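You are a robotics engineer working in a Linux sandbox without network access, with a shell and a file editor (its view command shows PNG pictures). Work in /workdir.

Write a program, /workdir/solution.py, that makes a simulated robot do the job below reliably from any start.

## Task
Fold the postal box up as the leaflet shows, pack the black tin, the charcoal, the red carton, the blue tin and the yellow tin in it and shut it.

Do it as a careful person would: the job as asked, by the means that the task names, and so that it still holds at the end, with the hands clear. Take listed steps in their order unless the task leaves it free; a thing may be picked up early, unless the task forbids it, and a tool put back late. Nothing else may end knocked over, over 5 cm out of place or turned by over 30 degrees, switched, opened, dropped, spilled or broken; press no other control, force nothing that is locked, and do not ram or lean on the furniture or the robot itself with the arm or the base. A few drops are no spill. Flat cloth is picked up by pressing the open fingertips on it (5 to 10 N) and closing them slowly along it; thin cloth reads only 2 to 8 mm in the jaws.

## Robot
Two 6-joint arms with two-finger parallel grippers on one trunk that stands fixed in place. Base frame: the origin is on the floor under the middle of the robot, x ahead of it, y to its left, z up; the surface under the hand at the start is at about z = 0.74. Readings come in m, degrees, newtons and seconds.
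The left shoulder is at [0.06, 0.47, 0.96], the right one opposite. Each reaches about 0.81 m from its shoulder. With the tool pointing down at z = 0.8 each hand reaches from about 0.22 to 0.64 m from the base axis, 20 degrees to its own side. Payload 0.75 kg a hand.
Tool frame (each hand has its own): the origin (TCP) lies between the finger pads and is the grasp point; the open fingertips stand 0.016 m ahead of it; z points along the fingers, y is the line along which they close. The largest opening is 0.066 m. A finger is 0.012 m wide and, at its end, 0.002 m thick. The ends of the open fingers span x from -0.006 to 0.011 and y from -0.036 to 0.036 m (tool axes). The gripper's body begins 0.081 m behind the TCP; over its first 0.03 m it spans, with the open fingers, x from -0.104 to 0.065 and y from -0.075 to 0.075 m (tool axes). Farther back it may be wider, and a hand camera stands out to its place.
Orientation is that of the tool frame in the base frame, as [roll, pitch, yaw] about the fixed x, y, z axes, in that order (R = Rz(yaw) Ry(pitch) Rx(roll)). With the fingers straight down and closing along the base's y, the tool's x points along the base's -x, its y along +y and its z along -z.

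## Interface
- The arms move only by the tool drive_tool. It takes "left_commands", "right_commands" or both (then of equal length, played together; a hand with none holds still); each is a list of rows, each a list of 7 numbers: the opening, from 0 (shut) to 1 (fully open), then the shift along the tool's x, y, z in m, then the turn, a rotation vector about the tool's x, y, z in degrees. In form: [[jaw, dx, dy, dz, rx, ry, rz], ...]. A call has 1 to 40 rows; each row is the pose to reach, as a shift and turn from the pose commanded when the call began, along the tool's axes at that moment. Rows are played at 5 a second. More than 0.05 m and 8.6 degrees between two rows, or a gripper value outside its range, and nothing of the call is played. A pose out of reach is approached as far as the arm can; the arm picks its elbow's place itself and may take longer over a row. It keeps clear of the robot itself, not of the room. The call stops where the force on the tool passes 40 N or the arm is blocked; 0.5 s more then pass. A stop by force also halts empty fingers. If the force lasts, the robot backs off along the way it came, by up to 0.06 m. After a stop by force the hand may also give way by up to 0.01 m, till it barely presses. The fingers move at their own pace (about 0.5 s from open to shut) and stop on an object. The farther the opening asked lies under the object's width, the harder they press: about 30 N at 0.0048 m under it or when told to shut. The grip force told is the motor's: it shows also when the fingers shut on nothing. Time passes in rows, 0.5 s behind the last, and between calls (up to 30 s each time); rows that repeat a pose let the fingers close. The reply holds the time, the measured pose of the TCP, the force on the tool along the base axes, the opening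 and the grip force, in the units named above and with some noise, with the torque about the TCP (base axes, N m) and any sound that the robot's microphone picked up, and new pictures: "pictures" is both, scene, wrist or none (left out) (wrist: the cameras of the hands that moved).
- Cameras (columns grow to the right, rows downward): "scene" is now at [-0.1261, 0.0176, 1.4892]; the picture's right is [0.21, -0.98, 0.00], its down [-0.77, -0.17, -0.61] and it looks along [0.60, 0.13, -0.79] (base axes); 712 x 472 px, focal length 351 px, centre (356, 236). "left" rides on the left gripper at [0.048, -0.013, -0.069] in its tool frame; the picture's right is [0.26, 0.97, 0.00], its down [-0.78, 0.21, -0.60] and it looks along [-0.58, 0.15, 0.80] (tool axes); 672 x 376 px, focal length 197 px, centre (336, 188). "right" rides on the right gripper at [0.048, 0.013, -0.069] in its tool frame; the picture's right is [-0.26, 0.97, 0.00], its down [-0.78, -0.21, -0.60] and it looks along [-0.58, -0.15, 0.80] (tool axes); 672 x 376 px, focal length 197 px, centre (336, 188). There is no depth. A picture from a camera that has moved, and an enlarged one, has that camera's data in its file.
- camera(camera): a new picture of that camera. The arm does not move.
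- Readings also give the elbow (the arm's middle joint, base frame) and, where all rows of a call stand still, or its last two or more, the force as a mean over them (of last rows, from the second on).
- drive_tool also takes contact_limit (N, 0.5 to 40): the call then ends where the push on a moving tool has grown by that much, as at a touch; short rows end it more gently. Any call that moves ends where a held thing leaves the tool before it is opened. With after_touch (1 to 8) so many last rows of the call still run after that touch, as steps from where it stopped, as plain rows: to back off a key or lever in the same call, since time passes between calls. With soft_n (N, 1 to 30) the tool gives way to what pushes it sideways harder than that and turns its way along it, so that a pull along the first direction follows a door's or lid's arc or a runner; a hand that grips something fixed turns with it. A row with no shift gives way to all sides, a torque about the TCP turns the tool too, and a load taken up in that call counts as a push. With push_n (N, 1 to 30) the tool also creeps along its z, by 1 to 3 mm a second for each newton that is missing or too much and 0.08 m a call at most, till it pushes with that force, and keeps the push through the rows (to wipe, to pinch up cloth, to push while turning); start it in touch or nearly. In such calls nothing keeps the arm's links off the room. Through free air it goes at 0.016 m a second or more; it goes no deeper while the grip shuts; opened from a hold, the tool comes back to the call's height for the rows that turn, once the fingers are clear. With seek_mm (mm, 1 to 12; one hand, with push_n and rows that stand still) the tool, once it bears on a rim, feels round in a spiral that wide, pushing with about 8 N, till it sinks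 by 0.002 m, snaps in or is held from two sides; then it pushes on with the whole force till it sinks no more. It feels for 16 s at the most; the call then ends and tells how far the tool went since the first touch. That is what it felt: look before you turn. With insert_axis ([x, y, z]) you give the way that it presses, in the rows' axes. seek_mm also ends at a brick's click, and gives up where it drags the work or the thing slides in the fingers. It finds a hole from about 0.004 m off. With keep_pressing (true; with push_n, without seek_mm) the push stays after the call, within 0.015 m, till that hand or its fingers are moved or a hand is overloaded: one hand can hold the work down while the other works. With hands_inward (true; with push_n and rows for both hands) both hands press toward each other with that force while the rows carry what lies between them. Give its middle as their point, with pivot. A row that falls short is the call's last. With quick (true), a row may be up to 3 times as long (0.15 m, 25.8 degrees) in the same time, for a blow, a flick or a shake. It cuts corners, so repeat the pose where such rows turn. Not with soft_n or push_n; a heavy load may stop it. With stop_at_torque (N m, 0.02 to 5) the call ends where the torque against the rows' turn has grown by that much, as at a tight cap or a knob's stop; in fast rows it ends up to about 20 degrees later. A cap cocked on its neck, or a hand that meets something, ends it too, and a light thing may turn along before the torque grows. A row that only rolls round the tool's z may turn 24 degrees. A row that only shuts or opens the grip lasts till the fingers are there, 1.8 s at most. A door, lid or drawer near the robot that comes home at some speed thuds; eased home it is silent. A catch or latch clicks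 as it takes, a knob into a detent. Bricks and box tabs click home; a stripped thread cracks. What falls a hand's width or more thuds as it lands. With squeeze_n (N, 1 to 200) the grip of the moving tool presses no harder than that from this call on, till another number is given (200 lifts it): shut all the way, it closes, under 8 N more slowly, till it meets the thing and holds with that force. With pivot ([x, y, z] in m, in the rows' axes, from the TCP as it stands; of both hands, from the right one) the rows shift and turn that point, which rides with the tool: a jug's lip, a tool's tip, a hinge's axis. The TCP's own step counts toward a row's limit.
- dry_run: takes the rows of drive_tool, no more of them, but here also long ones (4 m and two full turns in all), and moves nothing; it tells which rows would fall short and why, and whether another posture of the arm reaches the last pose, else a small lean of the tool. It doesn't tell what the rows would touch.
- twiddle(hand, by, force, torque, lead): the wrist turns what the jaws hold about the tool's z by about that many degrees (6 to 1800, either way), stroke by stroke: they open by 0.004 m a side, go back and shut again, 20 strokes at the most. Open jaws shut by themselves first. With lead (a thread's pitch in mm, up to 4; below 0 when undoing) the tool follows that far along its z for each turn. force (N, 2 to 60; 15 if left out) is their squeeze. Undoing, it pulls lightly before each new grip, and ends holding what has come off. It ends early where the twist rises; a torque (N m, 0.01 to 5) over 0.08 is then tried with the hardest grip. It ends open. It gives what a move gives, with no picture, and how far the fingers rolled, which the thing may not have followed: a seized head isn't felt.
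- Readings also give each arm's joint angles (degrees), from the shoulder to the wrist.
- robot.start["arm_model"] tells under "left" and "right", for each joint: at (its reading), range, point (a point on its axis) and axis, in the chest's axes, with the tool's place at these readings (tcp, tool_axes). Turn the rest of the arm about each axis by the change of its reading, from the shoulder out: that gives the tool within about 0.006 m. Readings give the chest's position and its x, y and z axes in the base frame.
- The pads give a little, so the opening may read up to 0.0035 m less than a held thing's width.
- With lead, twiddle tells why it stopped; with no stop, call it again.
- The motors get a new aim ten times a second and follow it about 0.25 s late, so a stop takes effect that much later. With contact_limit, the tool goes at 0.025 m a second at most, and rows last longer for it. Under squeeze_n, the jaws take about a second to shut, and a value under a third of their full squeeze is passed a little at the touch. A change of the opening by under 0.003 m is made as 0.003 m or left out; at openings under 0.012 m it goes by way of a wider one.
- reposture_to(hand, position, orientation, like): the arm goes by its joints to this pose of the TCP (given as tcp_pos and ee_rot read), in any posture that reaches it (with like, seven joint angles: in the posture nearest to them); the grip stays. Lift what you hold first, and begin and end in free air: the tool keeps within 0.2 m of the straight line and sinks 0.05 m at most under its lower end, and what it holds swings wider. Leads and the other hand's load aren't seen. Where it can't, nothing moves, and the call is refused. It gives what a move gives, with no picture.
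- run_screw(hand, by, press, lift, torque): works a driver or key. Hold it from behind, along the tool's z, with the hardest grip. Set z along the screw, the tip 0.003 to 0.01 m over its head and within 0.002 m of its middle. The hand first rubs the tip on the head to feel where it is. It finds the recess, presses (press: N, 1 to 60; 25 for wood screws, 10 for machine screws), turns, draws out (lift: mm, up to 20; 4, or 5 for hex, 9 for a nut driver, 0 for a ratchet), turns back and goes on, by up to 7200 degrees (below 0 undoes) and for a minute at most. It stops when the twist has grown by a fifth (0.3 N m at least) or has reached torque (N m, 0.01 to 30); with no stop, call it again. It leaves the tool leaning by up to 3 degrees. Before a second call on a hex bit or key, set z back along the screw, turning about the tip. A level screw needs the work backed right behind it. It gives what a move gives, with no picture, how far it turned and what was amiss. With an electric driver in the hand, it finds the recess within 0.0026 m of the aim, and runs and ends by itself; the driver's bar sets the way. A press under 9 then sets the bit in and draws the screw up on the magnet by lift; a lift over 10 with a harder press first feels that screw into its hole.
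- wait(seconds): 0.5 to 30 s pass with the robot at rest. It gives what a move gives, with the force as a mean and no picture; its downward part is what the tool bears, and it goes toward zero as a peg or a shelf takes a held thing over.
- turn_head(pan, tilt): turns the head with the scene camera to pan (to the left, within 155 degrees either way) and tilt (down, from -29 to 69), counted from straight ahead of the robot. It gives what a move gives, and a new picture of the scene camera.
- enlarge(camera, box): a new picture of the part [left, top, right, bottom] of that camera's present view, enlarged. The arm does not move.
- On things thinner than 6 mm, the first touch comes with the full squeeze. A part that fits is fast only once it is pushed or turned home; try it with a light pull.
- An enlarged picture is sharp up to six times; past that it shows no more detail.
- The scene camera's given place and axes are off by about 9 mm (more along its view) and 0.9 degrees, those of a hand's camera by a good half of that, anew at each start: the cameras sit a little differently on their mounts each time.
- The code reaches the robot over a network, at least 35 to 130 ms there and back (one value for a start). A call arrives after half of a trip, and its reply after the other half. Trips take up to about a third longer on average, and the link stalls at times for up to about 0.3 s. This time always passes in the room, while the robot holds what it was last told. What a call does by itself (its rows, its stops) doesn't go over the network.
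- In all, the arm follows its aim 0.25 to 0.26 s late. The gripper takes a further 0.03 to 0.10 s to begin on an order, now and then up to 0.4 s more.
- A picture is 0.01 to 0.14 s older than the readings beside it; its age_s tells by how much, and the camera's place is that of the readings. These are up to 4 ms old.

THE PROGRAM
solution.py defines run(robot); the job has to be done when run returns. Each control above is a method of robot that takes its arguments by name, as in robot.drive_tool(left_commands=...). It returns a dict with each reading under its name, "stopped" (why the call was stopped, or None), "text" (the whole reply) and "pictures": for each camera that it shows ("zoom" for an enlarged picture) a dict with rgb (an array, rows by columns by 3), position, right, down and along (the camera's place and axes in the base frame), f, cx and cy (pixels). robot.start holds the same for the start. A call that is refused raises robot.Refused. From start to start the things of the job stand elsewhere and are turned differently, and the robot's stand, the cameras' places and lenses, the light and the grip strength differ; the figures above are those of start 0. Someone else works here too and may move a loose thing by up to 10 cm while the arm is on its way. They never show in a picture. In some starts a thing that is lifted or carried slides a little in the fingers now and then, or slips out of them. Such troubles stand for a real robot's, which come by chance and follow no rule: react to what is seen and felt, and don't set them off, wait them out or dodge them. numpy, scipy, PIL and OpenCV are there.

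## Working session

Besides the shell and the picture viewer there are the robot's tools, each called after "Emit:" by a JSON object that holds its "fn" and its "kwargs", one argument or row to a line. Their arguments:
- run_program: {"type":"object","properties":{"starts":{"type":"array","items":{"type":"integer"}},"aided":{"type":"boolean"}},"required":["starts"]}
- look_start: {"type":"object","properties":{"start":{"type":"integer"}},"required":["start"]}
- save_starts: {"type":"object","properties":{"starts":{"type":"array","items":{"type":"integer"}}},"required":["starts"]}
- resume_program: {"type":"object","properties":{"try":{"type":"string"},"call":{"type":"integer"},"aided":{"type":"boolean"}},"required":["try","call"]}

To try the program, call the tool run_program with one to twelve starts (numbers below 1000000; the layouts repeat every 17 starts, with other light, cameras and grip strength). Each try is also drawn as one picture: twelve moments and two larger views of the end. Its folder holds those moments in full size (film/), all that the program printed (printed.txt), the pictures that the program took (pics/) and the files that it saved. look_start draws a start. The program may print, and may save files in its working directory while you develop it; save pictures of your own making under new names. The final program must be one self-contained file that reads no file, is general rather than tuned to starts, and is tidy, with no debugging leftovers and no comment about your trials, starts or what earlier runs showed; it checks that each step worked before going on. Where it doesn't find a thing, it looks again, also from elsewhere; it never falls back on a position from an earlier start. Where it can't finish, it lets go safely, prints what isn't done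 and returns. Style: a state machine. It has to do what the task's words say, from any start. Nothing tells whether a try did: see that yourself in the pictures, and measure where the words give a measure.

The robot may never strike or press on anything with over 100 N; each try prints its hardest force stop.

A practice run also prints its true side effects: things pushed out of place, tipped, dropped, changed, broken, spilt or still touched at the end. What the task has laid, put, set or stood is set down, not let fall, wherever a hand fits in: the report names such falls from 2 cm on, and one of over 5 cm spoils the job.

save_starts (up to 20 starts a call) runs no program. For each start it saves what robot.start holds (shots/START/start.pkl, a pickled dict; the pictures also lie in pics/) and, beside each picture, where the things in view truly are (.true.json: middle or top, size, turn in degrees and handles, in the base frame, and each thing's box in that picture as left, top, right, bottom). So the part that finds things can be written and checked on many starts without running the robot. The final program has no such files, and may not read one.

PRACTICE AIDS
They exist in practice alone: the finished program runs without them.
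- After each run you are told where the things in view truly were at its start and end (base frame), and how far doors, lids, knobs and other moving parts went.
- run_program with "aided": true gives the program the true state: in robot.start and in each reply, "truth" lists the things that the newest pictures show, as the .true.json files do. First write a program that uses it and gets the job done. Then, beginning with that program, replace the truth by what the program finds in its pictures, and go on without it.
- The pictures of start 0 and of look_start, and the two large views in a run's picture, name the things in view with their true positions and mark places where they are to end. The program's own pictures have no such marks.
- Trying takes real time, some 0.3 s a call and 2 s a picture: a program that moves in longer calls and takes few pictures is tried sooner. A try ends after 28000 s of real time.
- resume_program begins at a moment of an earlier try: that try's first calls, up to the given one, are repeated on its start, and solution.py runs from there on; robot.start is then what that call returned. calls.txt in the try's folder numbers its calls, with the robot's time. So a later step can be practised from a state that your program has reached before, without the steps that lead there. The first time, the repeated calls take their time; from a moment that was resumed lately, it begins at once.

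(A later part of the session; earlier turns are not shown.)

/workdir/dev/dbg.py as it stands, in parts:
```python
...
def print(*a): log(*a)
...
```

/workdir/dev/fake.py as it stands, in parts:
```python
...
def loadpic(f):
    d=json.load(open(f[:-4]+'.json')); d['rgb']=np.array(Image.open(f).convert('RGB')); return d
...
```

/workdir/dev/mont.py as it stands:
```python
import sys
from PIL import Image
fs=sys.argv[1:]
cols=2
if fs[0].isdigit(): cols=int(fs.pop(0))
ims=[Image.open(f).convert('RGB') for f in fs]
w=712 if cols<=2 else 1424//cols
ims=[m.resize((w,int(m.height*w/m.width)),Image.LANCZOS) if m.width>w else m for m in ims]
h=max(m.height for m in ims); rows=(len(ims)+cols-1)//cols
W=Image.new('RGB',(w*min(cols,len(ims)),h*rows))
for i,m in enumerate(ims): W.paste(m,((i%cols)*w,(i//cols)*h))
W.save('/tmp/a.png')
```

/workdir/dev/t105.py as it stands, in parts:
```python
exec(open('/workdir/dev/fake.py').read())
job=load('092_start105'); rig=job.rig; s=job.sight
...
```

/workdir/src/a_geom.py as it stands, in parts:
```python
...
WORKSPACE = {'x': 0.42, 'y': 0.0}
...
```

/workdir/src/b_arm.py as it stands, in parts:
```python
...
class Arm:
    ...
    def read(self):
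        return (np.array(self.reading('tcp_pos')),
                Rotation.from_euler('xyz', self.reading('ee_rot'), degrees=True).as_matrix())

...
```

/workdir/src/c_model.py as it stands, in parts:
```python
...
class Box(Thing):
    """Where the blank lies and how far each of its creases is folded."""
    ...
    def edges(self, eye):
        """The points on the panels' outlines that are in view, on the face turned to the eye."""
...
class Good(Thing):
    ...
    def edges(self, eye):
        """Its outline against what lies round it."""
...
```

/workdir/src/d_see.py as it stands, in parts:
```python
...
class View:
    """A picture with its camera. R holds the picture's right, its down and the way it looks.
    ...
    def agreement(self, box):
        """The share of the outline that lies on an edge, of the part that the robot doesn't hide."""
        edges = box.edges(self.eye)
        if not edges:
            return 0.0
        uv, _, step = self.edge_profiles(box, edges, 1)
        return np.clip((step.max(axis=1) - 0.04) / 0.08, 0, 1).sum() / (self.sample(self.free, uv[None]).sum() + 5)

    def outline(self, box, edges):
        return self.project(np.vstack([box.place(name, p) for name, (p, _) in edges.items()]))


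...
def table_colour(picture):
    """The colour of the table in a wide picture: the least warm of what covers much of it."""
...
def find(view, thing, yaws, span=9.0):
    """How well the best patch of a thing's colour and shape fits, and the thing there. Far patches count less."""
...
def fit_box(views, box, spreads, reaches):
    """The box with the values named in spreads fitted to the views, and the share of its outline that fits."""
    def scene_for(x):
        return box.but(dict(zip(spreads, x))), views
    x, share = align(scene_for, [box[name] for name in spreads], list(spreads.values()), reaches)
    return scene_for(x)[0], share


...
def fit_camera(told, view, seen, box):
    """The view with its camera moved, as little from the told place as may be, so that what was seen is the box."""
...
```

Emit:
{"fn": "run_program", "kwargs": {
  "starts": [115,116,117,118,119,120],
  "aided": true
}}

```text
start 115: the program ran to its end; ended at 1196 s after 654 calls; force stops 0; side effects: none; picture: runs/094_start115/film.png
truly, at the start (base frame, m): postal box middle [0.405, -0.183, 0.741], turned -156.0 degrees; black tin middle [0.552, 0.141, 0.758], turned -82.0 degrees; postal box inside top [0.405, -0.184, 0.743], turned -156.0 degrees; charcoal middle [0.477, 0.14, 0.758], turned -90.0 degrees; red carton middle [0.412, 0.139, 0.757], turned -96.0 degrees; blue tin middle [0.346, 0.173, 0.758], turned -89.0 degrees; yellow tin middle [0.318, 0.103, 0.758], turned -89.0 degrees; postal box front wall middle [0.362, -0.086, 0.741], turned to -0.0 degrees (shut 90.0, open 0.0); postal box right side middle [0.294, -0.231, 0.741], turned to 0.0 degrees (shut 90.0, open 0.0); postal box wall top middle [0.351, -0.061, 0.741], turned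 to -0.0 degrees (shut 90.0, open 0.0); postal box back wall middle [0.447, -0.279, 0.741], turned to -0.0 degrees (shut 90.0, open 0.0); postal box left side middle [0.515, -0.134, 0.741], turned to 0.0 degrees (shut 90.0, open 0.0); postal box right front ear middle [0.251, -0.133, 0.741], turned to -0.0 degrees (shut 90.0, open 0.0); postal box inner wall middle [0.34, -0.036, 0.741], turned to 0.0 degrees (shut 90.0, open 0.0); postal box left front ear middle [0.472, -0.036, 0.741], turned to -0.0 degrees (shut 90.0, open 0.0); postal box right back ear middle [0.337, -0.327, 0.741], turned to 0.0 degrees (shut 90.0, open 0.0)
truly, at the end (base frame, m): postal box middle [0.355, -0.037, 0.741], turned -174.0 degrees; black tin middle [0.354, -0.065, 0.753], turned -84.0 degrees; postal box inside top [0.355, -0.039, 0.743], turned -174.0 degrees; charcoal middle [0.412, -0.053, 0.753], turned -85.0 degrees; red carton middle [0.299, -0.07, 0.752], turned 95.0 degrees; blue tin middle [0.36, 0.005, 0.753], turned 120.0 degrees; yellow tin middle [0.305, 0.0, 0.753], turned -94.0 degrees; ledge peg middle [0.334, 0.49, 0.747], turned -90.0 degrees; wing nut middle [0.335, 0.542, 0.749], turned -90.0 degrees; top rail middle [0.35, 0.35, 0.746], turned -90.0 degrees; folded yellow painting shirt middle [0.46, -0.625, 0.771], turned -89.0 degrees; wing nut middle [0.335, 0.608, 0.749], turned -90.0 degrees; folded yellow painting shirt middle [0.47, -0.621, 0.75], turned -91.0 degrees; ledge peg middle [0.334, 0.66, 0.747], turned -90.0 degrees; easel foot middle [0.5, 0.42, 0.766], turned -90.0 degrees; weighted easel sole middle [0.485, 0.575, 0.754], turned -90.0 degrees
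truly, parts that move: postal box front wall turns from 90 (shut) to 0 (open) degrees: -0 at the start, -1.5 to 90.5 on the way, 89.4 at the end; postal box right side turns from 90 (shut) to 0 (open) degrees: 0 at the start, -0.8 to 145.6 on the way, 89.4 at the end; postal box wall top turns from 90 (shut) to 0 (open) degrees: -0 at the start, -0.3 to 97.3 on the way, 91.9 at the end; postal box back wall turns from 90 (shut) to 0 (open) degrees: -0 at the start, -1.3 to 90.5 on the way, 87.4 at the end; postal box left side turns from 90 (shut) to 0 (open) degrees: 0 at the start, -0.5 to 150.1 on the way, 89.4 at the end; postal box right front ear turns from 90 (shut) to 0 (open) degrees: -0 at the start, -26.3 to 146 on the way, 89.6 at the end; postal box inner wall turns from 90 (shut) to 0 (open) degrees: 0 at the start, 0 to 105.3 on the way, 87.3 at the end; postal box left front ear turns from 90 (shut) to 0 (open) degrees: -0 at the start, -35 to 145.5 on the way, 89.6 at the end
calls 654 t=1195 last: shut the lid; again: {'pack the black tin': 5, 'recover': 7, ('gone', 'black tin'): 3, 'pack the red carton': 3, 'pack the blue tin': 4, ('slid', 'blue tin'): 3}
   pack pack the black tin: it slipped from the fingers
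   reach pack the black tin: the black tin is not where it was
   reach pack the black tin: the black tin is not where it was
   pack pack the red carton: it slipped from the fingers
   pack pack the blue tin: it slipped from the fingers
   pack pack the blue tin: the blue tin has slid in the fingers
   pack pack the blue tin: the blue tin has slid in the fingers

start 116: the program ran to its end; ended at 1121 s after 618 calls; force stops 0; side effects: none; picture: runs/094_start116/film.png
truly, at the start (base frame, m): postal box middle [0.42, -0.142, 0.741], turned -168.0 degrees; black tin middle [0.544, 0.13, 0.758], turned -85.0 degrees; postal box inside top [0.421, -0.144, 0.743], turned -168.0 degrees; charcoal middle [0.469, 0.133, 0.758], turned -92.0 degrees; red carton middle [0.404, 0.135, 0.757], turned -99.0 degrees; blue tin middle [0.34, 0.173, 0.758], turned -92.0 degrees; yellow tin middle [0.308, 0.104, 0.758], turned -92.0 degrees; order board middle [0.424, 0.134, 0.744], turned -92.0 degrees; picture ledge middle [0.505, 0.272, 0.748], turned 0.0 degrees; postal box inner wall middle [0.386, 0.014, 0.741], turned to 0.0 degrees (shut 90.0, open 0.0); top rail middle [0.35, 0.35, 0.746], turned -90.0 degrees; postal box right front ear middle [0.28, -0.063, 0.741], turned to -0.0 degrees (shut 90.0, open 0.0); postal box wall top middle [0.392, -0.012, 0.741], turned to -0.0 degrees (shut 90.0, open 0.0); postal box right side middle [0.302, -0.168, 0.741], turned to 0.0 degrees (shut 90.0, open 0.0); postal box front wall middle [0.398, -0.039, 0.741], turned to -0.0 degrees (shut 90.0, open 0.0); easel upright middle [0.506, 0.363, 0.749], turned -90.0 degrees
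truly, at the end (base frame, m): postal box middle [0.354, -0.044, 0.741], turned -175.0 degrees; black tin middle [0.356, -0.072, 0.753], turned -85.0 degrees; postal box inside top [0.354, -0.045, 0.743], turned -175.0 degrees; charcoal middle [0.416, -0.066, 0.753], turned -84.0 degrees; red carton middle [0.305, -0.075, 0.752], turned -85.0 degrees; blue tin middle [0.358, -0.003, 0.753], turned -90.0 degrees; yellow tin middle [0.303, -0.006, 0.753], turned -87.0 degrees; ledge peg middle [0.334, 0.49, 0.747], turned -90.0 degrees; wing nut middle [0.335, 0.542, 0.749], turned -90.0 degrees; top rail middle [0.35, 0.35, 0.746], turned -90.0 degrees; folded yellow painting shirt middle [0.46, -0.625, 0.771], turned -89.0 degrees; wing nut middle [0.335, 0.608, 0.749], turned -90.0 degrees; folded yellow painting shirt middle [0.47, -0.621, 0.75], turned -91.0 degrees; easel foot middle [0.5, 0.42, 0.766], turned -90.0 degrees; ledge peg middle [0.334, 0.66, 0.747], turned -90.0 degrees; weighted easel sole middle [0.485, 0.575, 0.754], turned -90.0 degrees
truly, parts that move: postal box inner wall turns from 90 (shut) to 0 (open) degrees: 0 at the start, 0 to 110 on the way, 84.8 at the end; postal box right front ear turns from 90 (shut) to 0 (open) degrees: -0 at the start, -33.4 to 147 on the way, 89.6 at the end; postal box wall top turns from 90 (shut) to 0 (open) degrees: -0 at the start, -0.3 to 97.4 on the way, 94.3 at the end; postal box right side turns from 90 (shut) to 0 (open) degrees: 0 at the start, -0.5 to 149.8 on the way, 89.7 at the end; postal box front wall turns from 90 (shut) to 0 (open) degrees: -0 at the start, -2.2 to 90.5 on the way, 89.4 at the end; postal box right lid wing turns from 90 (shut) to 0 (open) degrees: 0 at the start, 0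 to 151.1 on the way, 88.2 at the end; postal box lid flap turns from 90 (shut) to 0 (open) degrees: 0 at the start, -19.6 to 117.4 on the way, 86.3 at the end; postal box back wall turns from 90 (shut) to 0 (open) degrees: -0 at the start, -1.2 to 90.5 on the way, 87.4 at the end
calls 618 t=1121 last: shut the lid; again: {'pack the charcoal': 2, 'recover': 3, 'pack the red carton': 2, 'pack the blue tin': 2}
   pack pack the charcoal: it slipped from the fingers
   pack pack the red carton: it slipped from the fingers
   pack pack the blue tin: it slipped from the fingers

start 117: the program ran to its end; ended at 21 s after 39 calls; force stops 0; side effects: none; picture: runs/094_start117/film.png
truly, at the start (base frame, m): postal box middle [0.428, -0.114, 0.741], turned 179.0 degrees; black tin middle [0.551, 0.138, 0.758], turned -85.0 degrees; postal box inside top [0.428, -0.116, 0.743], turned 179.0 degrees; charcoal middle [0.476, 0.141, 0.758], turned -92.0 degrees; red carton middle [0.411, 0.143, 0.757], turned -99.0 degrees; blue tin middle [0.348, 0.181, 0.758], turned -92.0 degrees; yellow tin middle [0.315, 0.112, 0.758], turned -92.0 degrees; postal box right side middle [0.307, -0.111, 0.741], turned to 0.0 degrees (shut 90.0, open 0.0); postal box right back ear middle [0.305, -0.217, 0.741], turned to 0.0 degrees (shut 90.0, open 0.0); postal box right front ear middle [0.309, -0.004, 0.741], turned to -0.0 degrees (shut 90.0, open 0.0); postal box back wall middle [0.425, -0.22, 0.741], turned to -0.0 degrees (shut 90.0, open 0.0); postal box front wall middle [0.43, -0.008, 0.741], turned to -0.0 degrees (shut 90.0, open 0.0); order board middle [0.431, 0.142, 0.744], turned -92.0 degrees; postal box wall top middle [0.43, 0.019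, 0.741], turned to -0.0 degrees (shut 90.0, open 0.0); top rail middle [0.35, 0.35, 0.746], turned -90.0 degrees; postal box inner wall middle [0.431, 0.046, 0.741], turned to 0.0 degrees (shut 90.0, open 0.0)
truly, at the end (base frame, m): postal box middle [0.428, -0.114, 0.741], turned 179.0 degrees; black tin middle [0.551, 0.138, 0.758], turned -85.0 degrees; postal box inside top [0.428, -0.116, 0.743], turned 179.0 degrees; charcoal middle [0.476, 0.141, 0.758], turned -92.0 degrees; red carton middle [0.411, 0.143, 0.757], turned -99.0 degrees; blue tin middle [0.348, 0.181, 0.758], turned -92.0 degrees; yellow tin middle [0.315, 0.112, 0.758], turned -92.0 degrees; ledge peg middle [0.334, 0.49, 0.747], turned -90.0 degrees; wing nut middle [0.335, 0.542, 0.749], turned -90.0 degrees; top rail middle [0.35, 0.35, 0.746], turned -90.0 degrees; folded yellow painting shirt middle [0.46, -0.625, 0.771], turned -89.0 degrees; wing nut middle [0.335, 0.608, 0.749], turned -90.0 degrees; folded yellow painting shirt middle [0.47, -0.621, 0.75], turned -91.0 degrees; easel foot middle [0.5, 0.42, 0.766], turned -90.0 degrees; ledge peg middle [0.334, 0.66, 0.747], turned -90.0 degrees; postal box lid flap middle [0.421, -0.416, 0.741], turned to 0.0 degrees (shut 90.0, open 0.0)
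truly, parts that move: postal box right side turns from 90 (shut) to 0 (open) degrees: 0 at the start, 0 to 0 on the way, 0 at the end; postal box right back ear turns from 90 (shut) to 0 (open) degrees: 0 at the start, 0 to 0 on the way, 0 at the end; postal box right front ear turns from 90 (shut) to 0 (open) degrees: -0 at the start, -0 to -0 on the way, -0 at the end; postal box back wall turns from 90 (shut) to 0 (open) degrees: -0 at the start, -0 to -0 on the way, -0 at the end; postal box front wall turns from 90 (shut) to 0 (open) degrees: -0 at the start, -0 to -0 on the way, -0 at the end; postal box wall top turns from 90 (shut) to 0 (open) degrees: -0 at the start, -0 to -0 on the way, -0 at the end; postal box inner wall turns from 90 (shut) to 0 (open) degrees: 0 at the start, 0 to 0 on the way, 0 at the end; postal box lid flap turns from 90 (shut) to 0 (open) degrees: 0 at the start, 0 to 0 on the way, 0 at the end
calls 39 t=21 last: None; again: {'find the box': 6, 'recover': 5}
   find_box : lost sight of the box
   find_box : lost sight of the box
   find_box : lost sight of the box
   find_box : lost sight of the box
   find_box : lost sight of the box

start 118: the program ran to its end; ended at 861 s after 464 calls; force stops 0; side effects: none; picture: runs/094_start118/film.png
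truly, at the start (base frame, m): postal box middle [0.405, -0.167, 0.741], turned -158.0 degrees; black tin middle [0.552, 0.134, 0.758], turned -89.0 degrees; postal box inside top [0.406, -0.169, 0.743], turned -158.0 degrees; charcoal middle [0.478, 0.142, 0.758], turned -96.0 degrees; red carton middle [0.413, 0.148, 0.757], turned -103.0 degrees; blue tin middle [0.352, 0.191, 0.758], turned -96.0 degrees; yellow tin middle [0.315, 0.124, 0.758], turned -96.0 degrees; postal box front wall middle [0.367, -0.069, 0.741], turned to -0.0 degrees (shut 90.0, open 0.0); postal box wall top middle [0.357, -0.044, 0.741], turned to -0.0 degrees (shut 90.0, open 0.0); postal box right front ear middle [0.254, -0.112, 0.741], turned to -0.0 degrees (shut 90.0, open 0.0); order board middle [0.433, 0.146, 0.744], turned -96.0 degrees; postal box inner wall middle [0.347, -0.019, 0.741], turned to 0.0 degrees (shut 90.0, open 0.0); postal box right side middle [0.293, -0.212, 0.741], turned to 0.0 degrees (shut 90.0, open 0.0); picture ledge middle [0.505, 0.272, 0.748], turned 0.0 degrees; top rail middle [0.35, 0.35, 0.746], turned -90.0 degrees; postal box left front ear middle [0.478, -0.023, 0.741], turned to -0.0 degrees (shut 90.0, open 0.0)
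truly, at the end (base frame, m): postal box middle [0.394, -0.11, 0.742], turned -178.0 degrees; black tin middle [0.552, 0.134, 0.758], turned -89.0 degrees; postal box inside top [0.394, -0.112, 0.743], turned -178.0 degrees; charcoal middle [0.478, 0.142, 0.758], turned -96.0 degrees; red carton middle [0.413, 0.148, 0.757], turned -103.0 degrees; blue tin middle [0.352, 0.191, 0.758], turned -96.0 degrees; yellow tin middle [0.315, 0.124, 0.758], turned -96.0 degrees; ledge peg middle [0.334, 0.49, 0.747], turned -90.0 degrees; wing nut middle [0.335, 0.542, 0.749], turned -90.0 degrees; top rail middle [0.35, 0.35, 0.746], turned -90.0 degrees; wing nut middle [0.335, 0.608, 0.749], turned -90.0 degrees; folded yellow painting shirt middle [0.46, -0.625, 0.771], turned -89.0 degrees; folded yellow painting shirt middle [0.47, -0.621, 0.75], turned -91.0 degrees; easel foot middle [0.5, 0.42, 0.766], turned -90.0 degrees; ledge peg middle [0.334, 0.66, 0.747], turned -90.0 degrees; weighted easel sole middle [0.485, 0.575, 0.754], turned -90.0 degrees
truly, parts that move: postal box front wall turns from 90 (shut) to 0 (open) degrees: -0 at the start, -2.7 to 89.1 on the way, 19.2 at the end; postal box wall top turns from 90 (shut) to 0 (open) degrees: -0 at the start, -9.7 to 96.7 on the way, 52.3 at the end; postal box right front ear turns from 90 (shut) to 0 (open) degrees: -0 at the start, -20.3 to 146.7 on the way, 86.5 at the end; postal box inner wall turns from 90 (shut) to 0 (open) degrees: 0 at the start, 0 to 85.9 on the way, 47.5 at the end; postal box right side turns from 90 (shut) to 0 (open) degrees: 0 at the start, -0.7 to 143.4 on the way, 69 at the end; postal box left front ear turns from 90 (shut) to 0 (open) degrees: -0 at the start, -40.3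 to 145.9 on the way, 86 at the end; postal box right lid wing turns from 90 (shut) to 0 (open) degrees: 0 at the start, 0 to 0.1 on the way, 0.1 at the end; postal box lid flap turns from 90 (shut) to 0 (open) degrees: 0 at the start, 0 to 0.1 on the way, 0 at the end
calls 464 t=861 last: fold the inner wall down; again: {'fold the inner wall down': 6, 'recover': 5}
   fold fold the inner wall down: the tabs did not go into their slots
   fold fold the inner wall down: the tabs did not go into their slots
   fold fold the inner wall down: the tabs did not go into their slots
   fold fold the inner wall down: the tabs did not go into their slots
   fold fold the inner wall down: the tabs did not go into their slots

start 119: the program ran to its end; ended at 1394 s after 857 calls; force stops 0; side effects: none; picture: runs/094_start119/film.png
truly, at the start (base frame, m): postal box middle [0.397, -0.122, 0.741], turned 153.0 degrees; black tin middle [0.518, 0.158, 0.758], turned -79.0 degrees; postal box inside top [0.397, -0.123, 0.743], turned 153.0 degrees; charcoal middle [0.443, 0.153, 0.758], turned -87.0 degrees; red carton middle [0.378, 0.149, 0.757], turned -93.0 degrees; blue tin middle [0.311, 0.18, 0.758], turned -86.0 degrees; yellow tin middle [0.286, 0.108, 0.758], turned -86.0 degrees; postal box right side middle [0.289, -0.068, 0.741], turned to 0.0 degrees (shut 90.0, open 0.0); postal box back wall middle [0.35, -0.216, 0.741], turned to -0.0 degrees (shut 90.0, open 0.0); postal box right back ear middle [0.243, -0.162, 0.741], turned to 0.0 degrees (shut 90.0, open 0.0); postal box front wall middle [0.445, -0.027, 0.741], turned to -0.0 degrees (shut 90.0, open 0.0); postal box right front ear middle [0.338, 0.028, 0.741],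 turned to -0.0 degrees (shut 90.0, open 0.0); postal box wall top middle [0.457, -0.003, 0.741], turned to -0.0 degrees (shut 90.0, open 0.0); order board middle [0.398, 0.15, 0.744], turned -86.0 degrees; picture ledge middle [0.455, 0.272, 0.748], turned 0.0 degrees; postal box left side middle [0.505, -0.176, 0.741], turned to 0.0 degrees (shut 90.0, open 0.0)
truly, at the end (base frame, m): postal box middle [0.364, -0.028, 0.741], turned -174.0 degrees; black tin middle [0.365, -0.059, 0.753], turned -84.0 degrees; postal box inside top [0.364, -0.03, 0.743], turned -174.0 degrees; charcoal middle [0.424, -0.049, 0.753], turned -84.0 degrees; red carton middle [0.314, -0.065, 0.752], turned -84.0 degrees; blue tin middle [0.37, 0.007, 0.753], turned -79.0 degrees; yellow tin middle [0.373, 0.007, 0.774], turned -81.0 degrees; postal box wall top middle [0.355, 0.05, 0.789], turned to 93.9 degrees (shut 90.0, open 0.0); postal box inner wall middle [0.356, 0.046, 0.765], turned to 85.2 degrees (shut 90.0, open 0.0); postal box front wall middle [0.355, 0.053, 0.766], turned to 89.4 degrees (shut 90.0, open 0.0); postal box right side middle [0.268, -0.038, 0.766], turned to 89.8 degrees (shut 90.0, open 0.0); postal box left side middle [0.46, -0.018, 0.766], turned to 89.9 degrees (shut 90.0, open 0.0); postal box right back ear middle [0.303, -0.113, 0.766], turned to 90.4 degrees (shut 90.0, open 0.0); postal box back wall middle [0.375, -0.128, 0.757], turned to 39.0 degrees (shut 90.0, open 0.0); postal box left back ear middle [0.441, -0.098, 0.765], turned to 89.8 degrees (shut 90.0, open 0.0); order board middle [0.398, 0.151, 0.744], turned -86.0 degrees
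truly, parts that move: postal box right side turns from 90 (shut) to 0 (open) degrees: 0 at the start, -0.7 to 149.9 on the way, 89.8 at the end; postal box back wall turns from 90 (shut) to 0 (open) degrees: -0 at the start, -0.9 to 42.1 on the way, 39 at the end; postal box right back ear turns from 90 (shut) to 0 (open) degrees: 0 at the start, -35.5 to 154.1 on the way, 90.4 at the end; postal box front wall turns from 90 (shut) to 0 (open) degrees: -0 at the start, -2 to 90.5 on the way, 89.4 at the end; postal box right front ear turns from 90 (shut) to 0 (open) degrees: -0 at the start, -34.1 to 146.1 on the way, 89.6 at the end; postal box wall top turns from 90 (shut) to 0 (open) degrees: -0 at the start, -0.3 to 97.8 on the way, 93.9 at the end; postal box left side turns from 90 (shut) to 0 (open) degrees: 0 at the start, -0.6 to 149.2 on the way, 89.9 at the end; postal box lid flap turns from 90 (shut) to 0 (open) degrees: 0 at the start, -19.1 to 117.9 on the way, 69.1 at the end
halted too many setbacks
calls 857 t=1394 last: pack the blue tin; again: {'pack the black tin': 7, ('move', 'pack the black tin'): 2, 'recover': 16, ('shifted', 'black tin'): 2, 'pack the red carton': 2, 'pack the blue tin': 14, 'pack the yellow tin': 4, ('gone', 'blue tin'): 11}
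   reach pack the black tin: the black tin is not where it was
   pack pack the black tin: it slipped from the fingers
   pack pack the red carton: it slipped from the fingers
   pack pack the blue tin: it slipped from the fingers
   pack pack the yellow tin: it slipped from the fingers
   reach pack the yellow tin: the yellow tin is not where it was
   reach pack the blue tin: the blue tin is not where it was
   reach pack the blue tin: the blue tin is not where it was

start 120: the program ran to its end; ended at 1129 s after 645 calls; force stops 0; side effects: none; picture: runs/094_start120/film.png
truly, at the start (base frame, m): postal box middle [0.39, -0.136, 0.741], turned 177.0 degrees; black tin middle [0.525, 0.187, 0.758], turned -83.0 degrees; postal box inside top [0.39, -0.138, 0.743], turned 177.0 degrees; charcoal middle [0.45, 0.187, 0.758], turned -90.0 degrees; red carton middle [0.385, 0.186, 0.757], turned -97.0 degrees; blue tin middle [0.32, 0.222, 0.758], turned -90.0 degrees; yellow tin middle [0.29, 0.152, 0.758], turned -90.0 degrees; order board middle [0.405, 0.187, 0.744], turned -90.0 degrees; postal box front wall middle [0.396, -0.031, 0.741], turned to -0.0 degrees (shut 90.0, open 0.0); postal box wall top middle [0.398, -0.003, 0.741], turned to -0.0 degrees (shut 90.0, open 0.0); postal box right front ear middle [0.276, -0.022, 0.741], turned to -0.0 degrees (shut 90.0, open 0.0); postal box right side middle [0.269, -0.129, 0.741], turned to 0.0 degrees (shut 90.0, open 0.0); postal box inner wall middle [0.399, 0.024, 0.741], turned to 0.0 degrees (shut 90.0, open 0.0); picture ledge middle [0.455, 0.322, 0.748], turned 0.0 degrees; postal box back wall middle [0.384, -0.242, 0.741], turned to -0.0 degrees (shut 90.0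, open 0.0); postal box left front ear middle [0.516, -0.036, 0.741], turned to -0.0 degrees (shut 90.0, open 0.0)
truly, at the end (base frame, m): postal box middle [0.36, -0.04, 0.741], turned -174.0 degrees; black tin middle [0.362, -0.07, 0.753], turned -84.0 degrees; charcoal middle [0.419, -0.056, 0.753], turned -84.0 degrees; red carton middle [0.308, -0.074, 0.752], turned -84.0 degrees; blue tin middle [0.363, 0.003, 0.753], turned -62.0 degrees; yellow tin middle [0.309, -0.003, 0.753], turned -84.0 degrees; folded yellow painting shirt middle [0.411, -0.576, 0.771], turned -90.0 degrees; top rail middle [0.3, 0.4, 0.746], turned -90.0 degrees; ledge peg middle [0.284, 0.54, 0.747], turned -90.0 degrees; folded yellow painting shirt middle [0.421, -0.573, 0.75], turned -92.0 degrees; wing nut middle [0.285, 0.592, 0.749], turned -90.0 degrees; easel foot middle [0.45, 0.47, 0.766], turned -90.0 degrees; easel upright middle [0.456, 0.413, 0.749], turned -90.0 degrees; wing nut middle [0.285, 0.658, 0.749], turned -90.0 degrees; picture ledge middle [0.455, 0.322, 0.748], turned 0.0 degrees; weighted easel sole middle [0.435, 0.625, 0.754], turned -90.0 degrees
truly, parts that move: postal box front wall turns from 90 (shut) to 0 (open) degrees: -0 at the start, -1.5 to 90.5 on the way, 89.4 at the end; postal box wall top turns from 90 (shut) to 0 (open) degrees: -0 at the start, -0.3 to 97.4 on the way, 91.8 at the end; postal box right front ear turns from 90 (shut) to 0 (open) degrees: -0 at the start, -33.3 to 146 on the way, 89.6 at the end; postal box right side turns from 90 (shut) to 0 (open) degrees: 0 at the start, -0.7 to 149.7 on the way, 89.4 at the end; postal box inner wall turns from 90 (shut) to 0 (open) degrees: 0 at the start, 0 to 110 on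 the way, 87.4 at the end; postal box back wall turns from 90 (shut) to 0 (open) degrees: -0 at the start, -0.7 to 90.5 on the way, 87.4 at the end; postal box left front ear turns from 90 (shut) to 0 (open) degrees: -0 at the start, -33.7 to 145.2 on the way, 89.6 at the end; postal box lid flap turns from 90 (shut) to 0 (open) degrees: 0 at the start, -18.2 to 117.6 on the way, 86.2 at the end
calls 645 t=1129 last: shut the lid; again: {'pack the black tin': 3, 'recover': 5, 'pack the charcoal': 3, 'pack the red carton': 2, 'pack the blue tin': 2}
   pack pack the black tin: it slipped from the fingers
   pack pack the charcoal: the fingers missed the charcoal
   pack pack the charcoal: it slipped from the fingers
   pack pack the red carton: it slipped from the fingers
   pack pack the blue tin: it slipped from the fingers
```

```bash
cd /workdir; cut -c1-200 runs/094_start117/log.txt | head -8; P=runs/094_start117/pics; ls $P | grep png | head -12 | tr '\n' ' '; python3 dev/mont.py $P/003_scene.png $P/004_zoom.png $P/005_zoom.png $P/006_scene.png
```

```text
   set by [ 0.4547 -0.1386  0.74  ] [ 0.4547 -0.1386  0.74  ] [ 0.0021 -0.0005 -0.0026] [-0.1031  0.0167  0.055 ]
   SETBACK lost sight of the box ['find_blank:1282', 'set_by:1271', 'survey:2645', 'survey:1180']
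setback: lost sight of the box
[7] == recover 
   set by [ 0.4546 -0.1386  0.74  ] [ 0.4546 -0.1386  0.74  ] [ 0.0024 -0.0012 -0.0022] [-0.0792  0.0473  0.0921]
   SETBACK lost sight of the box ['find_blank:1282', 'set_by:1271', 'survey:2645', 'survey:1180']
setback: lost sight of the box
[14] == recover 
000_left.png 000_right.png 000_scene.png 003_scene.png 004_zoom.png 005_zoom.png 006_scene.png 007_zoom.png 010_scene.png 011_zoom.png 012_zoom.png 013_scene.png 
```

View /tmp/a.png

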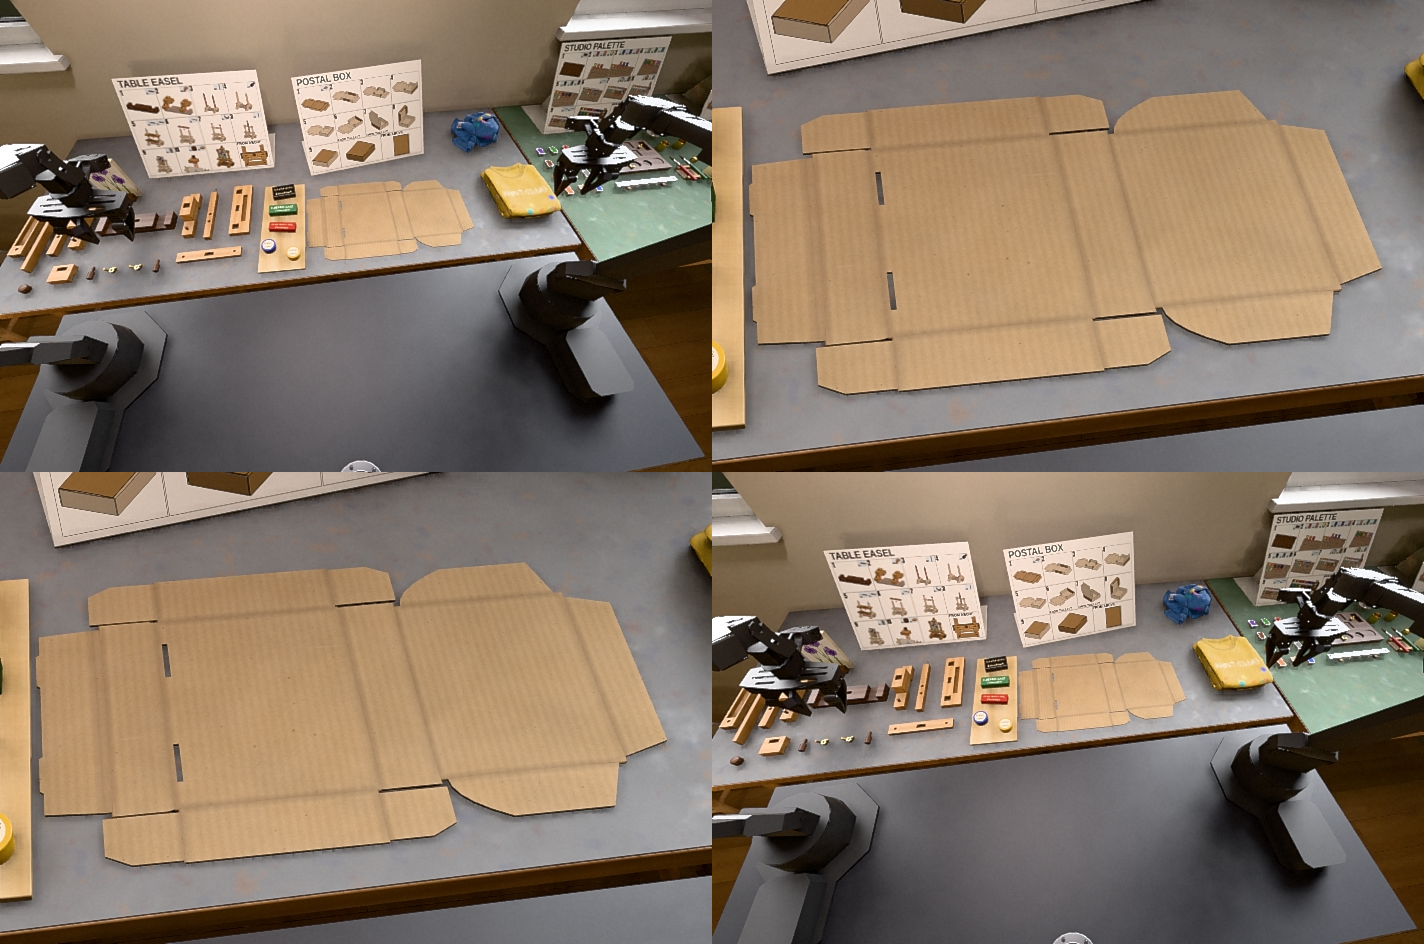

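```bash
cd /workdir && cat > dev/t117.py <<'E'
exec(open('/workdir/dev/fake.py').read())
P='runs/094_start117/pics/'
pic=loadpic(P+'003_scene.png'); grey=table_colour(pic); whole=View(pic,grey); print(grey)
score,box=find(whole,Box({**WORKSPACE,'yaw':0}),range(0,360,4)); print(score,box.centre,box['yaw'])
view=View(loadpic(P+'004_zoom.png'),grey)
b,sh=fit_box([view],box,{'x':0.02,'y':0.02,'yaw':5},(20,14,10,8)); print(b.centre,b['yaw'],sh)
v2=fit_camera(whole,view,b,b); print(v2.agreement(b),v2.eye-whole.eye)
im=np.clip(view.rgb,0,255).astype(np.uint8).copy(); im[view.mask>0]//=2
for vv,bb,c in ((view,box,(255,255,255)),(v2,b,(255,0,255))):
    for u in vv.outline(bb,bb.edges(vv.eye)): cv2.circle(im,tuple(np.round(u).astype(int)),1,c,-1)
Image.fromarray(im).save('/tmp/a.png')
E
python3 dev/t117.py
```

```text
[167.767 157.816 151.519]
0.7482082107756284 [ 0.456 -0.136  0.74 ] 180
[ 0.455 -0.139  0.74 ] 181.24071916775947 0.1895048
0.2744484 [ 0.002 -0.001 -0.003]
```

View /tmp/a.png

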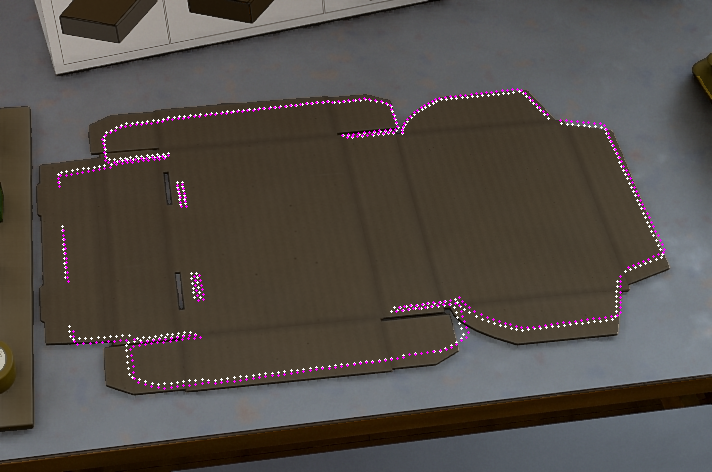

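Emit:
{"fn": "save_starts", "kwargs": {
  "starts": [1000,1001,1002,1003,1004,1005,1006,1007,1008,1009,1010,1011,1012,1013,1014,1015,1016,1017,1018,1019]
}}

```text
shots/1000: start.pkl, pics/000_scene.true.json, pics/000_right.true.json, pics/000_left.true.json
shots/1001: start.pkl, pics/000_scene.true.json, pics/000_right.true.json, pics/000_left.true.json
shots/1002: start.pkl, pics/000_scene.true.json, pics/000_right.true.json, pics/000_left.true.json
shots/1003: start.pkl, pics/000_scene.true.json, pics/000_right.true.json, pics/000_left.true.json
shots/1004: start.pkl, pics/000_scene.true.json, pics/000_right.true.json, pics/000_left.true.json
shots/1005: start.pkl, pics/000_scene.true.json, pics/000_right.true.json, pics/000_left.true.json
shots/1006: start.pkl, pics/000_scene.true.json, pics/000_right.true.json, pics/000_left.true.json
shots/1007: start.pkl, pics/000_scene.true.json, pics/000_right.true.json, pics/000_left.true.json
shots/1008: start.pkl, pics/000_scene.true.json, pics/000_right.true.json, pics/000_left.true.json
shots/1009: start.pkl, pics/000_scene.true.json, pics/000_right.true.json, pics/000_left.true.json
shots/1010: start.pkl, pics/000_scene.true.json, pics/000_right.true.json, pics/000_left.true.json
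shots/1011: start.pkl, pics/000_scene.true.json, pics/000_right.true.json, pics/000_left.true.json
shots/1012: start.pkl, pics/000_scene.true.json, pics/000_right.true.json, pics/000_left.true.json
shots/1013: start.pkl, pics/000_scene.true.json, pics/000_right.true.json, pics/000_left.true.json
shots/1014: start.pkl, pics/000_scene.true.json, pics/000_right.true.json, pics/000_left.true.json
shots/1015: start.pkl, pics/000_scene.true.json, pics/000_right.true.json, pics/000_left.true.json
shots/1016: start.pkl, pics/000_scene.true.json, pics/000_right.true.json, pics/000_left.true.json
shots/1017: start.pkl, pics/000_scene.true.json, pics/000_right.true.json, pics/000_left.true.json
shots/1018: start.pkl, pics/000_scene.true.json, pics/000_right.true.json, pics/000_left.true.json
shots/1019: start.pkl, pics/000_scene.true.json, pics/000_right.true.json, pics/000_left.true.json
```

```bash
cd /workdir && for f in runs/0[89]*/log.txt; do grep "set by" $f | sed -n 2p | sed 's/[][]/ /g' | awk '{printf "%.0f ", 1000*($9*0.57-$10*0.08-$11*0.82)}'; done; echo; grep -E "survey|==|SETBACK|held|pressed|rolled|over l|half|down l" runs/094_start118/log.txt | sed -E 's/ +/ /g' | cut -c1-190 | head -64
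```

```text
-1 30 4 2 31 12 8 -2 5 14 1 26 3 17 -2 3 
[5] survey 0.99 t=5.2 true [0.405, -0.167] -158, est [ 0.425 -0.184] -156.8
[53] survey 0.99 t=48.5 true [0.405, -0.167] -158, est [ 0.401 -0.167] -157.7
[94] == fold lift the back ear of the near side
[107] survey 0.97 t=114.0 true [0.403, -0.161] -158, est [ 0.399 -0.161] -157.2, earNb=/33
[107] == fold bend the near side
[117] survey 0.78 t=136.0 true [0.405, -0.162] -158, est [ 0.401 -0.162] -157.1, sideN=/36
[117] == fold raise the near side
 held r err [ 0.7 -0.8 -0.4] [-0.3 0. 0.4] F [-3.8, -2.2, 3.8] w 0.0021 25.4
[128] survey 0.69 t=164.8 true [0.405, -0.159] -157, est [ 0.401 -0.159] -155.8, sideN=/58, earNb=/31
[128] == fold fold the near side up
 held r err [ 1.1 -1.1 0.4] [ 0.5 -0.5 0.6] F [-12.1, -6.6, 10.8] w 0.0027 20.5
 pressed r err [-0.3 -2.1 0.9] [-1. -0.4 0.6] F [-8.4, -3.3, 24.3] w 0.0117 4.2
[145] survey 0.93 t=212.3 true [0.404, -0.156] -156, est [ 0.4 -0.156] -155.4, sideN=/86, earNf=/-15, earNb=/-2
[145] == fold lift the back ear of the far side
[145] == move_box lift the back ear of the far side
[154] survey 0.83 t=228.6 true [0.382, -0.188] 161, est [ 0.379 -0.188] 162.1, sideN=/88
[154] == fold lift the back ear of the far side
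[167] survey 0.84 t=254.4 true [0.381, -0.187] 163, est [ 0.378 -0.187] 163.8, earFb=/33
[167] == fold bend the far side
[177] survey 0.83 t=276.3 true [0.379, -0.187] 163, est [ 0.376 -0.187] 163.6, sideF=/31
[177] == fold raise the far side
 held r err [ 0.4 -0. 2.1] [ 0.3 -0.4 0.1] F [8.0, 3.1, -2.3] w 0.0021 25.3
[188] survey 0.69 t=305.6 true [0.376, -0.189] 164, est [ 0.373 -0.189] 164.3, sideF=/56
[188] == fold fold the far side up
 held r err [-0.4 -0.7 -1.4] [ 0.3 0. -0.1] F [2.7, 0.9, 5.6] w 0.0023 24.4
 pressed r err [-1.2 -1.7 -0.7] [-0.2 0.2 -0.7] F [3.4, 2.4, 17.1] w 0.0113 6.6
[205] survey 0.73 t=354.7 true [0.375, -0.19] 164, est [ 0.373 -0.19 ] 165.0, sideF=/93, earFf=/-15, earFb=/-11
[205] == fold fold in the near back ear
[205] == move_box fold in the near back ear
[214] survey 0.84 t=369.3 true [0.37, -0.17] 180, est [ 0.368 -0.17 ] -179.8
[214] == fold fold in the near back ear
[233] survey 0.83 t=409.0 true [0.37, -0.171] 179, est [ 0.367 -0.171] -179.9, earNb=/91, sideF=/91, earFf=/-17
[233] == fold fold in the near front ear
[252] survey 0.81 t=450.0 true [0.367, -0.17] 179, est [ 0.364 -0.17 ] 179.3, earNf=/86
[252] == fold fold in the far back ear
[271] survey 0.68 t=488.8 true [0.368, -0.172] 179, est [ 0.364 -0.172] 179.5, earFb=/93
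[271] == fold fold in the far front ear
[290] survey 0.70 t=529.0 true [0.372, -0.171] -180, est [ 0.369 -0.171] -179.2, earFf=/89
[290] == fold fold the front wall up
 over l err [-3.6 2. -5.1] [ 0.8 -0.4 -0.6] F [-3.4, 4.8, 12.9] w 0.0641 0.0
[306] survey 0.61 t=567.6 true [0.37, -0.169] -180, est [ 0.367 -0.169] -179.2, front=/51, top=/49, inner=/7, sideF=/89
[306] == fold fold the inner wall down
[306] == move_box fold the inner wall down
[315] survey 0.65 t=582.4 true [0.394, -0.11] 180, est [ 0.39 -0.11] -179.7
[315] == fold fold the inner wall down
 over l err [-1.1 2.1 -1.5] [0.1 0.3 0.2] F [-2.5, 4.9, 14.0] w 0.062 2.6
 [323] TEXT stopped in row 7 (left hand): the held thing left the tool; the commanded pose is now the measured one
 [324] TEXT stopped (left hand): the held thing left the tool; the commanded pose is now the measured one
 half l err [-1.4 -0.1 -0.8] [0.2 0.1 0. ] F [-2.9, 5.5, 1.0] w 0.0281 1.2
 down l err [-0.8 -6.4 13.9] [-2.2 -0.3 0.4] F [3.8, -10.0, -5.6] w 0.0183 24.6
 rolled up l err [-1.2 -0.6 3.9] [-0.8 0. 0.6] F [5.6, -13.1, -7.2] w 0.016 19.8
 rolled up l err [-0.7 -0.2 4.8] [-0.8 -0.2 0.9] F [6.3, -13.6, -6.1] w 0.0117 21.2
 SETBACK the tabs did not go into their slots ['state:2712', 'fold:2528', 'tuck_front:1792', 'squeeze_wall:1777']
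[334] == recover 
[355] survey 0.59 t=662.5 true [0.396, -0.109] -180, est [ 0.392 -0.11 ] -179.2, earNf=/88, earFf=/91, earFb=/91
[356] == fold fold the inner wall down
 over l err [ -6. 12.4 -22.4] [2.5 1.7 0.1] F [-5.1, 10.8, 3.5] w 0.063 0.2
 half l err [ -0.5 8.6 -11.2] [1.6 0.9 0.6] F [-6.1, 15.0, 1.9] w 0.0269 3.1
 down l err [1. 0.7 4.3] [-0.3 0. 0.7] F [4.1, -11.1, -2.6] w 0.0102 3.2
 SETBACK the tabs did not go into their slots ['state:2712', 'fold:2528', 'tuck_front:1792', 'squeeze_wall:1777']
[366] == recover 
[379] survey 0.61 t=707.7 true [0.394, -0.11] -179, est [ 0.39 -0.111] -178.5, sideF=/87
[380] == fold fold the inner wall down
 over l err [ -4.2 15.3 -20.9] [3.1 1.7 0.5] F [-8.6, 15.7, 7.2] w 0.0629 3.3
```

```bash
cd /workdir && sed -n '/\[315\] == fold/,/\[356\]/p' runs/094_start118/log.txt | sed -E 's/ +/ /g' | cut -c1-170 | tail -12; echo; for f in runs/08[89]*/log.txt runs/09[34]*/log.txt; do echo -n "$(echo $f | cut -c15-17 | tr -d /) "; sed -n '/== fold fold the inner wall down/,/== fold press/p' $f | grep -E " down l|rolled|heard|SETB" | head -9 | sed -E 's/.*heard.*/click/; s/.*SETB.*/FAIL/; s/ +rolled up.* w 0\.0([0-9]+).*/U\1/; s/ +rolled down.* w 0\.0([0-9]+).*/D\1/; s/ +down l err \[ *[-0-9.]+ +([-0-9.]+) +([-0-9.]+) *\].* w 0\.0([0-9]+) (.*)/down(\1,\2,w\3,\4N)/' | tr '\n' ' '; echo; done; P=runs/094_start118/pics; ls $P | grep png | awk -F_ '$1>300' | head -8 | tr '\n' ' '
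```

```text
 over l err [-1.1 2.1 -1.5] [0.1 0.3 0.2] F [-2.5, 4.9, 14.0] w 0.062 2.6
 [323] TEXT stopped in row 7 (left hand): the held thing left the tool; the commanded pose is now the measured one
 [324] TEXT stopped (left hand): the held thing left the tool; the commanded pose is now the measured one
 half l err [-1.4 -0.1 -0.8] [0.2 0.1 0. ] F [-2.9, 5.5, 1.0] w 0.0281 1.2
 down l err [-0.8 -6.4 13.9] [-2.2 -0.3 0.4] F [3.8, -10.0, -5.6] w 0.0183 24.6
 rolled up l err [-1.2 -0.6 3.9] [-0.8 0. 0.6] F [5.6, -13.1, -7.2] w 0.016 19.8
 rolled up l err [-0.7 -0.2 4.8] [-0.8 -0.2 0.9] F [6.3, -13.6, -6.1] w 0.0117 21.2
 SETBACK the tabs did not go into their slots ['state:2712', 'fold:2528', 'tuck_front:1792', 'squeeze_wall:1777']
setback: the tabs did not go into their slots
[334] == recover 
[355] survey 0.59 t=662.5 true [0.396, -0.109] -180, est [ 0.392 -0.11 ] -179.2, earNf=/88, earFf=/91, earFb=/91
[356] == fold fold the inner wall down

40 down(-4.,2.1,w213,23.7N) U131 U088 click D105 
41 down(-10.4,18.9,w232,28.3N) U088 D097 click D097 
44 down(-4.,3.5,w205,24.8N) U129 U087 click D103 
47 down(-3.5,1.8,w206,31.7N) U114 D1 click D102 
49 down(-4.8,3.7,w197,29.2N) U095 click D103 
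52 down(-3.3,-0.3,w207,25.0N) D099 click 
50 down(-4.4,2.9,w21,20.9N) U127 U09 click D106 
51 down(-4.1,3.9,w204,24.9N) U116 click D101 
54 down(-2.8,2.8,w186,28.9N) U099 D102 click 
55 down(-2.8,2.7,w185,21.9N) U097 click D104 
56 down(-4.5,2.2,w205,28.0N) U089 click D099 
60 
63 down(-5.3,2.5,w198,23.5N) U097 D106 click D101 
76 down(-3.5,0.4,w202,27.1N) D101 click 
103 down(-4.4,2.9,w204,25.9N) click D1 
104 down(-3.7,1.1,w199,29.1N) U097 click D103 
105 down(-5.4,9.2,w133,18.0N) U085 click D099 
106 down(-4.,3.5,w202,28.6N) U113 click D099 
108 down(-3.8,3.2,w202,29.4N) U114 click D102 
109 down(-5.1,4.3,w201,24.0N) U13 U087 click D102 
112 down(-4.3,4.6,w183,24.7N) click D101 
114 down(-5.,1.7,w209,29.6N) U115 D097 click D101 
115 down(-5.5,5.1,w192,33.2N) U118 click D1 
116 down(-4.5,2.5,w206,22.6N) U146 U088 click D1 
117 
118 down(-6.4,13.9,w183,24.6N) U16 U117 FAIL down(0.7,4.3,w102,3.2N) FAIL down(-1.2,5.1,w115,5.8N) D087 FAIL 
119 down(-4.6,4.3,w201,28.0N) U087 click D099 
120 down(-3.1,0.4,w223,22.4N) U144 U086 click D104 
311_zoom.png 331_zoom.png 348_zoom.png 358_zoom.png 400_zoom.png 401_zoom.png 425_zoom.png 426_zoom.png 
```

```bash
cd /workdir && P=runs/094_start118/pics; python3 dev/mont.py $P/331_zoom.png $P/358_zoom.png $P/400_zoom.png $P/425_zoom.png; sed -n '314,358p' runs/094_start118/calls.txt | awk '{printf "%s:%s%s ", $1,$2,substr($4,1,1)}'; ls runs/094_start118/ck* | tail -8 | tr '\n' ' '
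```

```text
314:582.4r 315:582.5e 316:584.6r 317:586.7d 318:588.1d 319:589.1d 320:591.3r 321:592.9d 322:598.7d 323:601.5d 324:602.3r 325:603.7d 326:605.2d 327:609.2d 328:610.4d 329:611.6d 330:613.4d 331:617.4d 332:618.6d 333:619.9d 334:621.5d 335:622.3r 336:623.1r 337:623.9d 338:625.3d 339:626.7d 340:630.9d 341:632.7d 342:634.1d 343:635.7d 344:639.9d 345:641.9d 346:643.5d 347:645.7d 348:651.2d 349:653.0d 350:654.3d 351:656.1d 352:658.3d 353:660.2r 354:662.5r 355:662.6e 356:663.0e 357:665.0r 358:667.0d runs/094_start118/ck_0290_decide.pkl runs/094_start118/ck_0306_decide.pkl runs/094_start118/ck_0315_decide.pkl runs/094_start118/ck_0356_decide.pkl runs/094_start118/ck_0380_decide.pkl runs/094_start118/ck_0414_decide.pkl runs/094_start118/ck_0438_decide.pkl runs/094_start118/ck_0462_decide.pkl 
```

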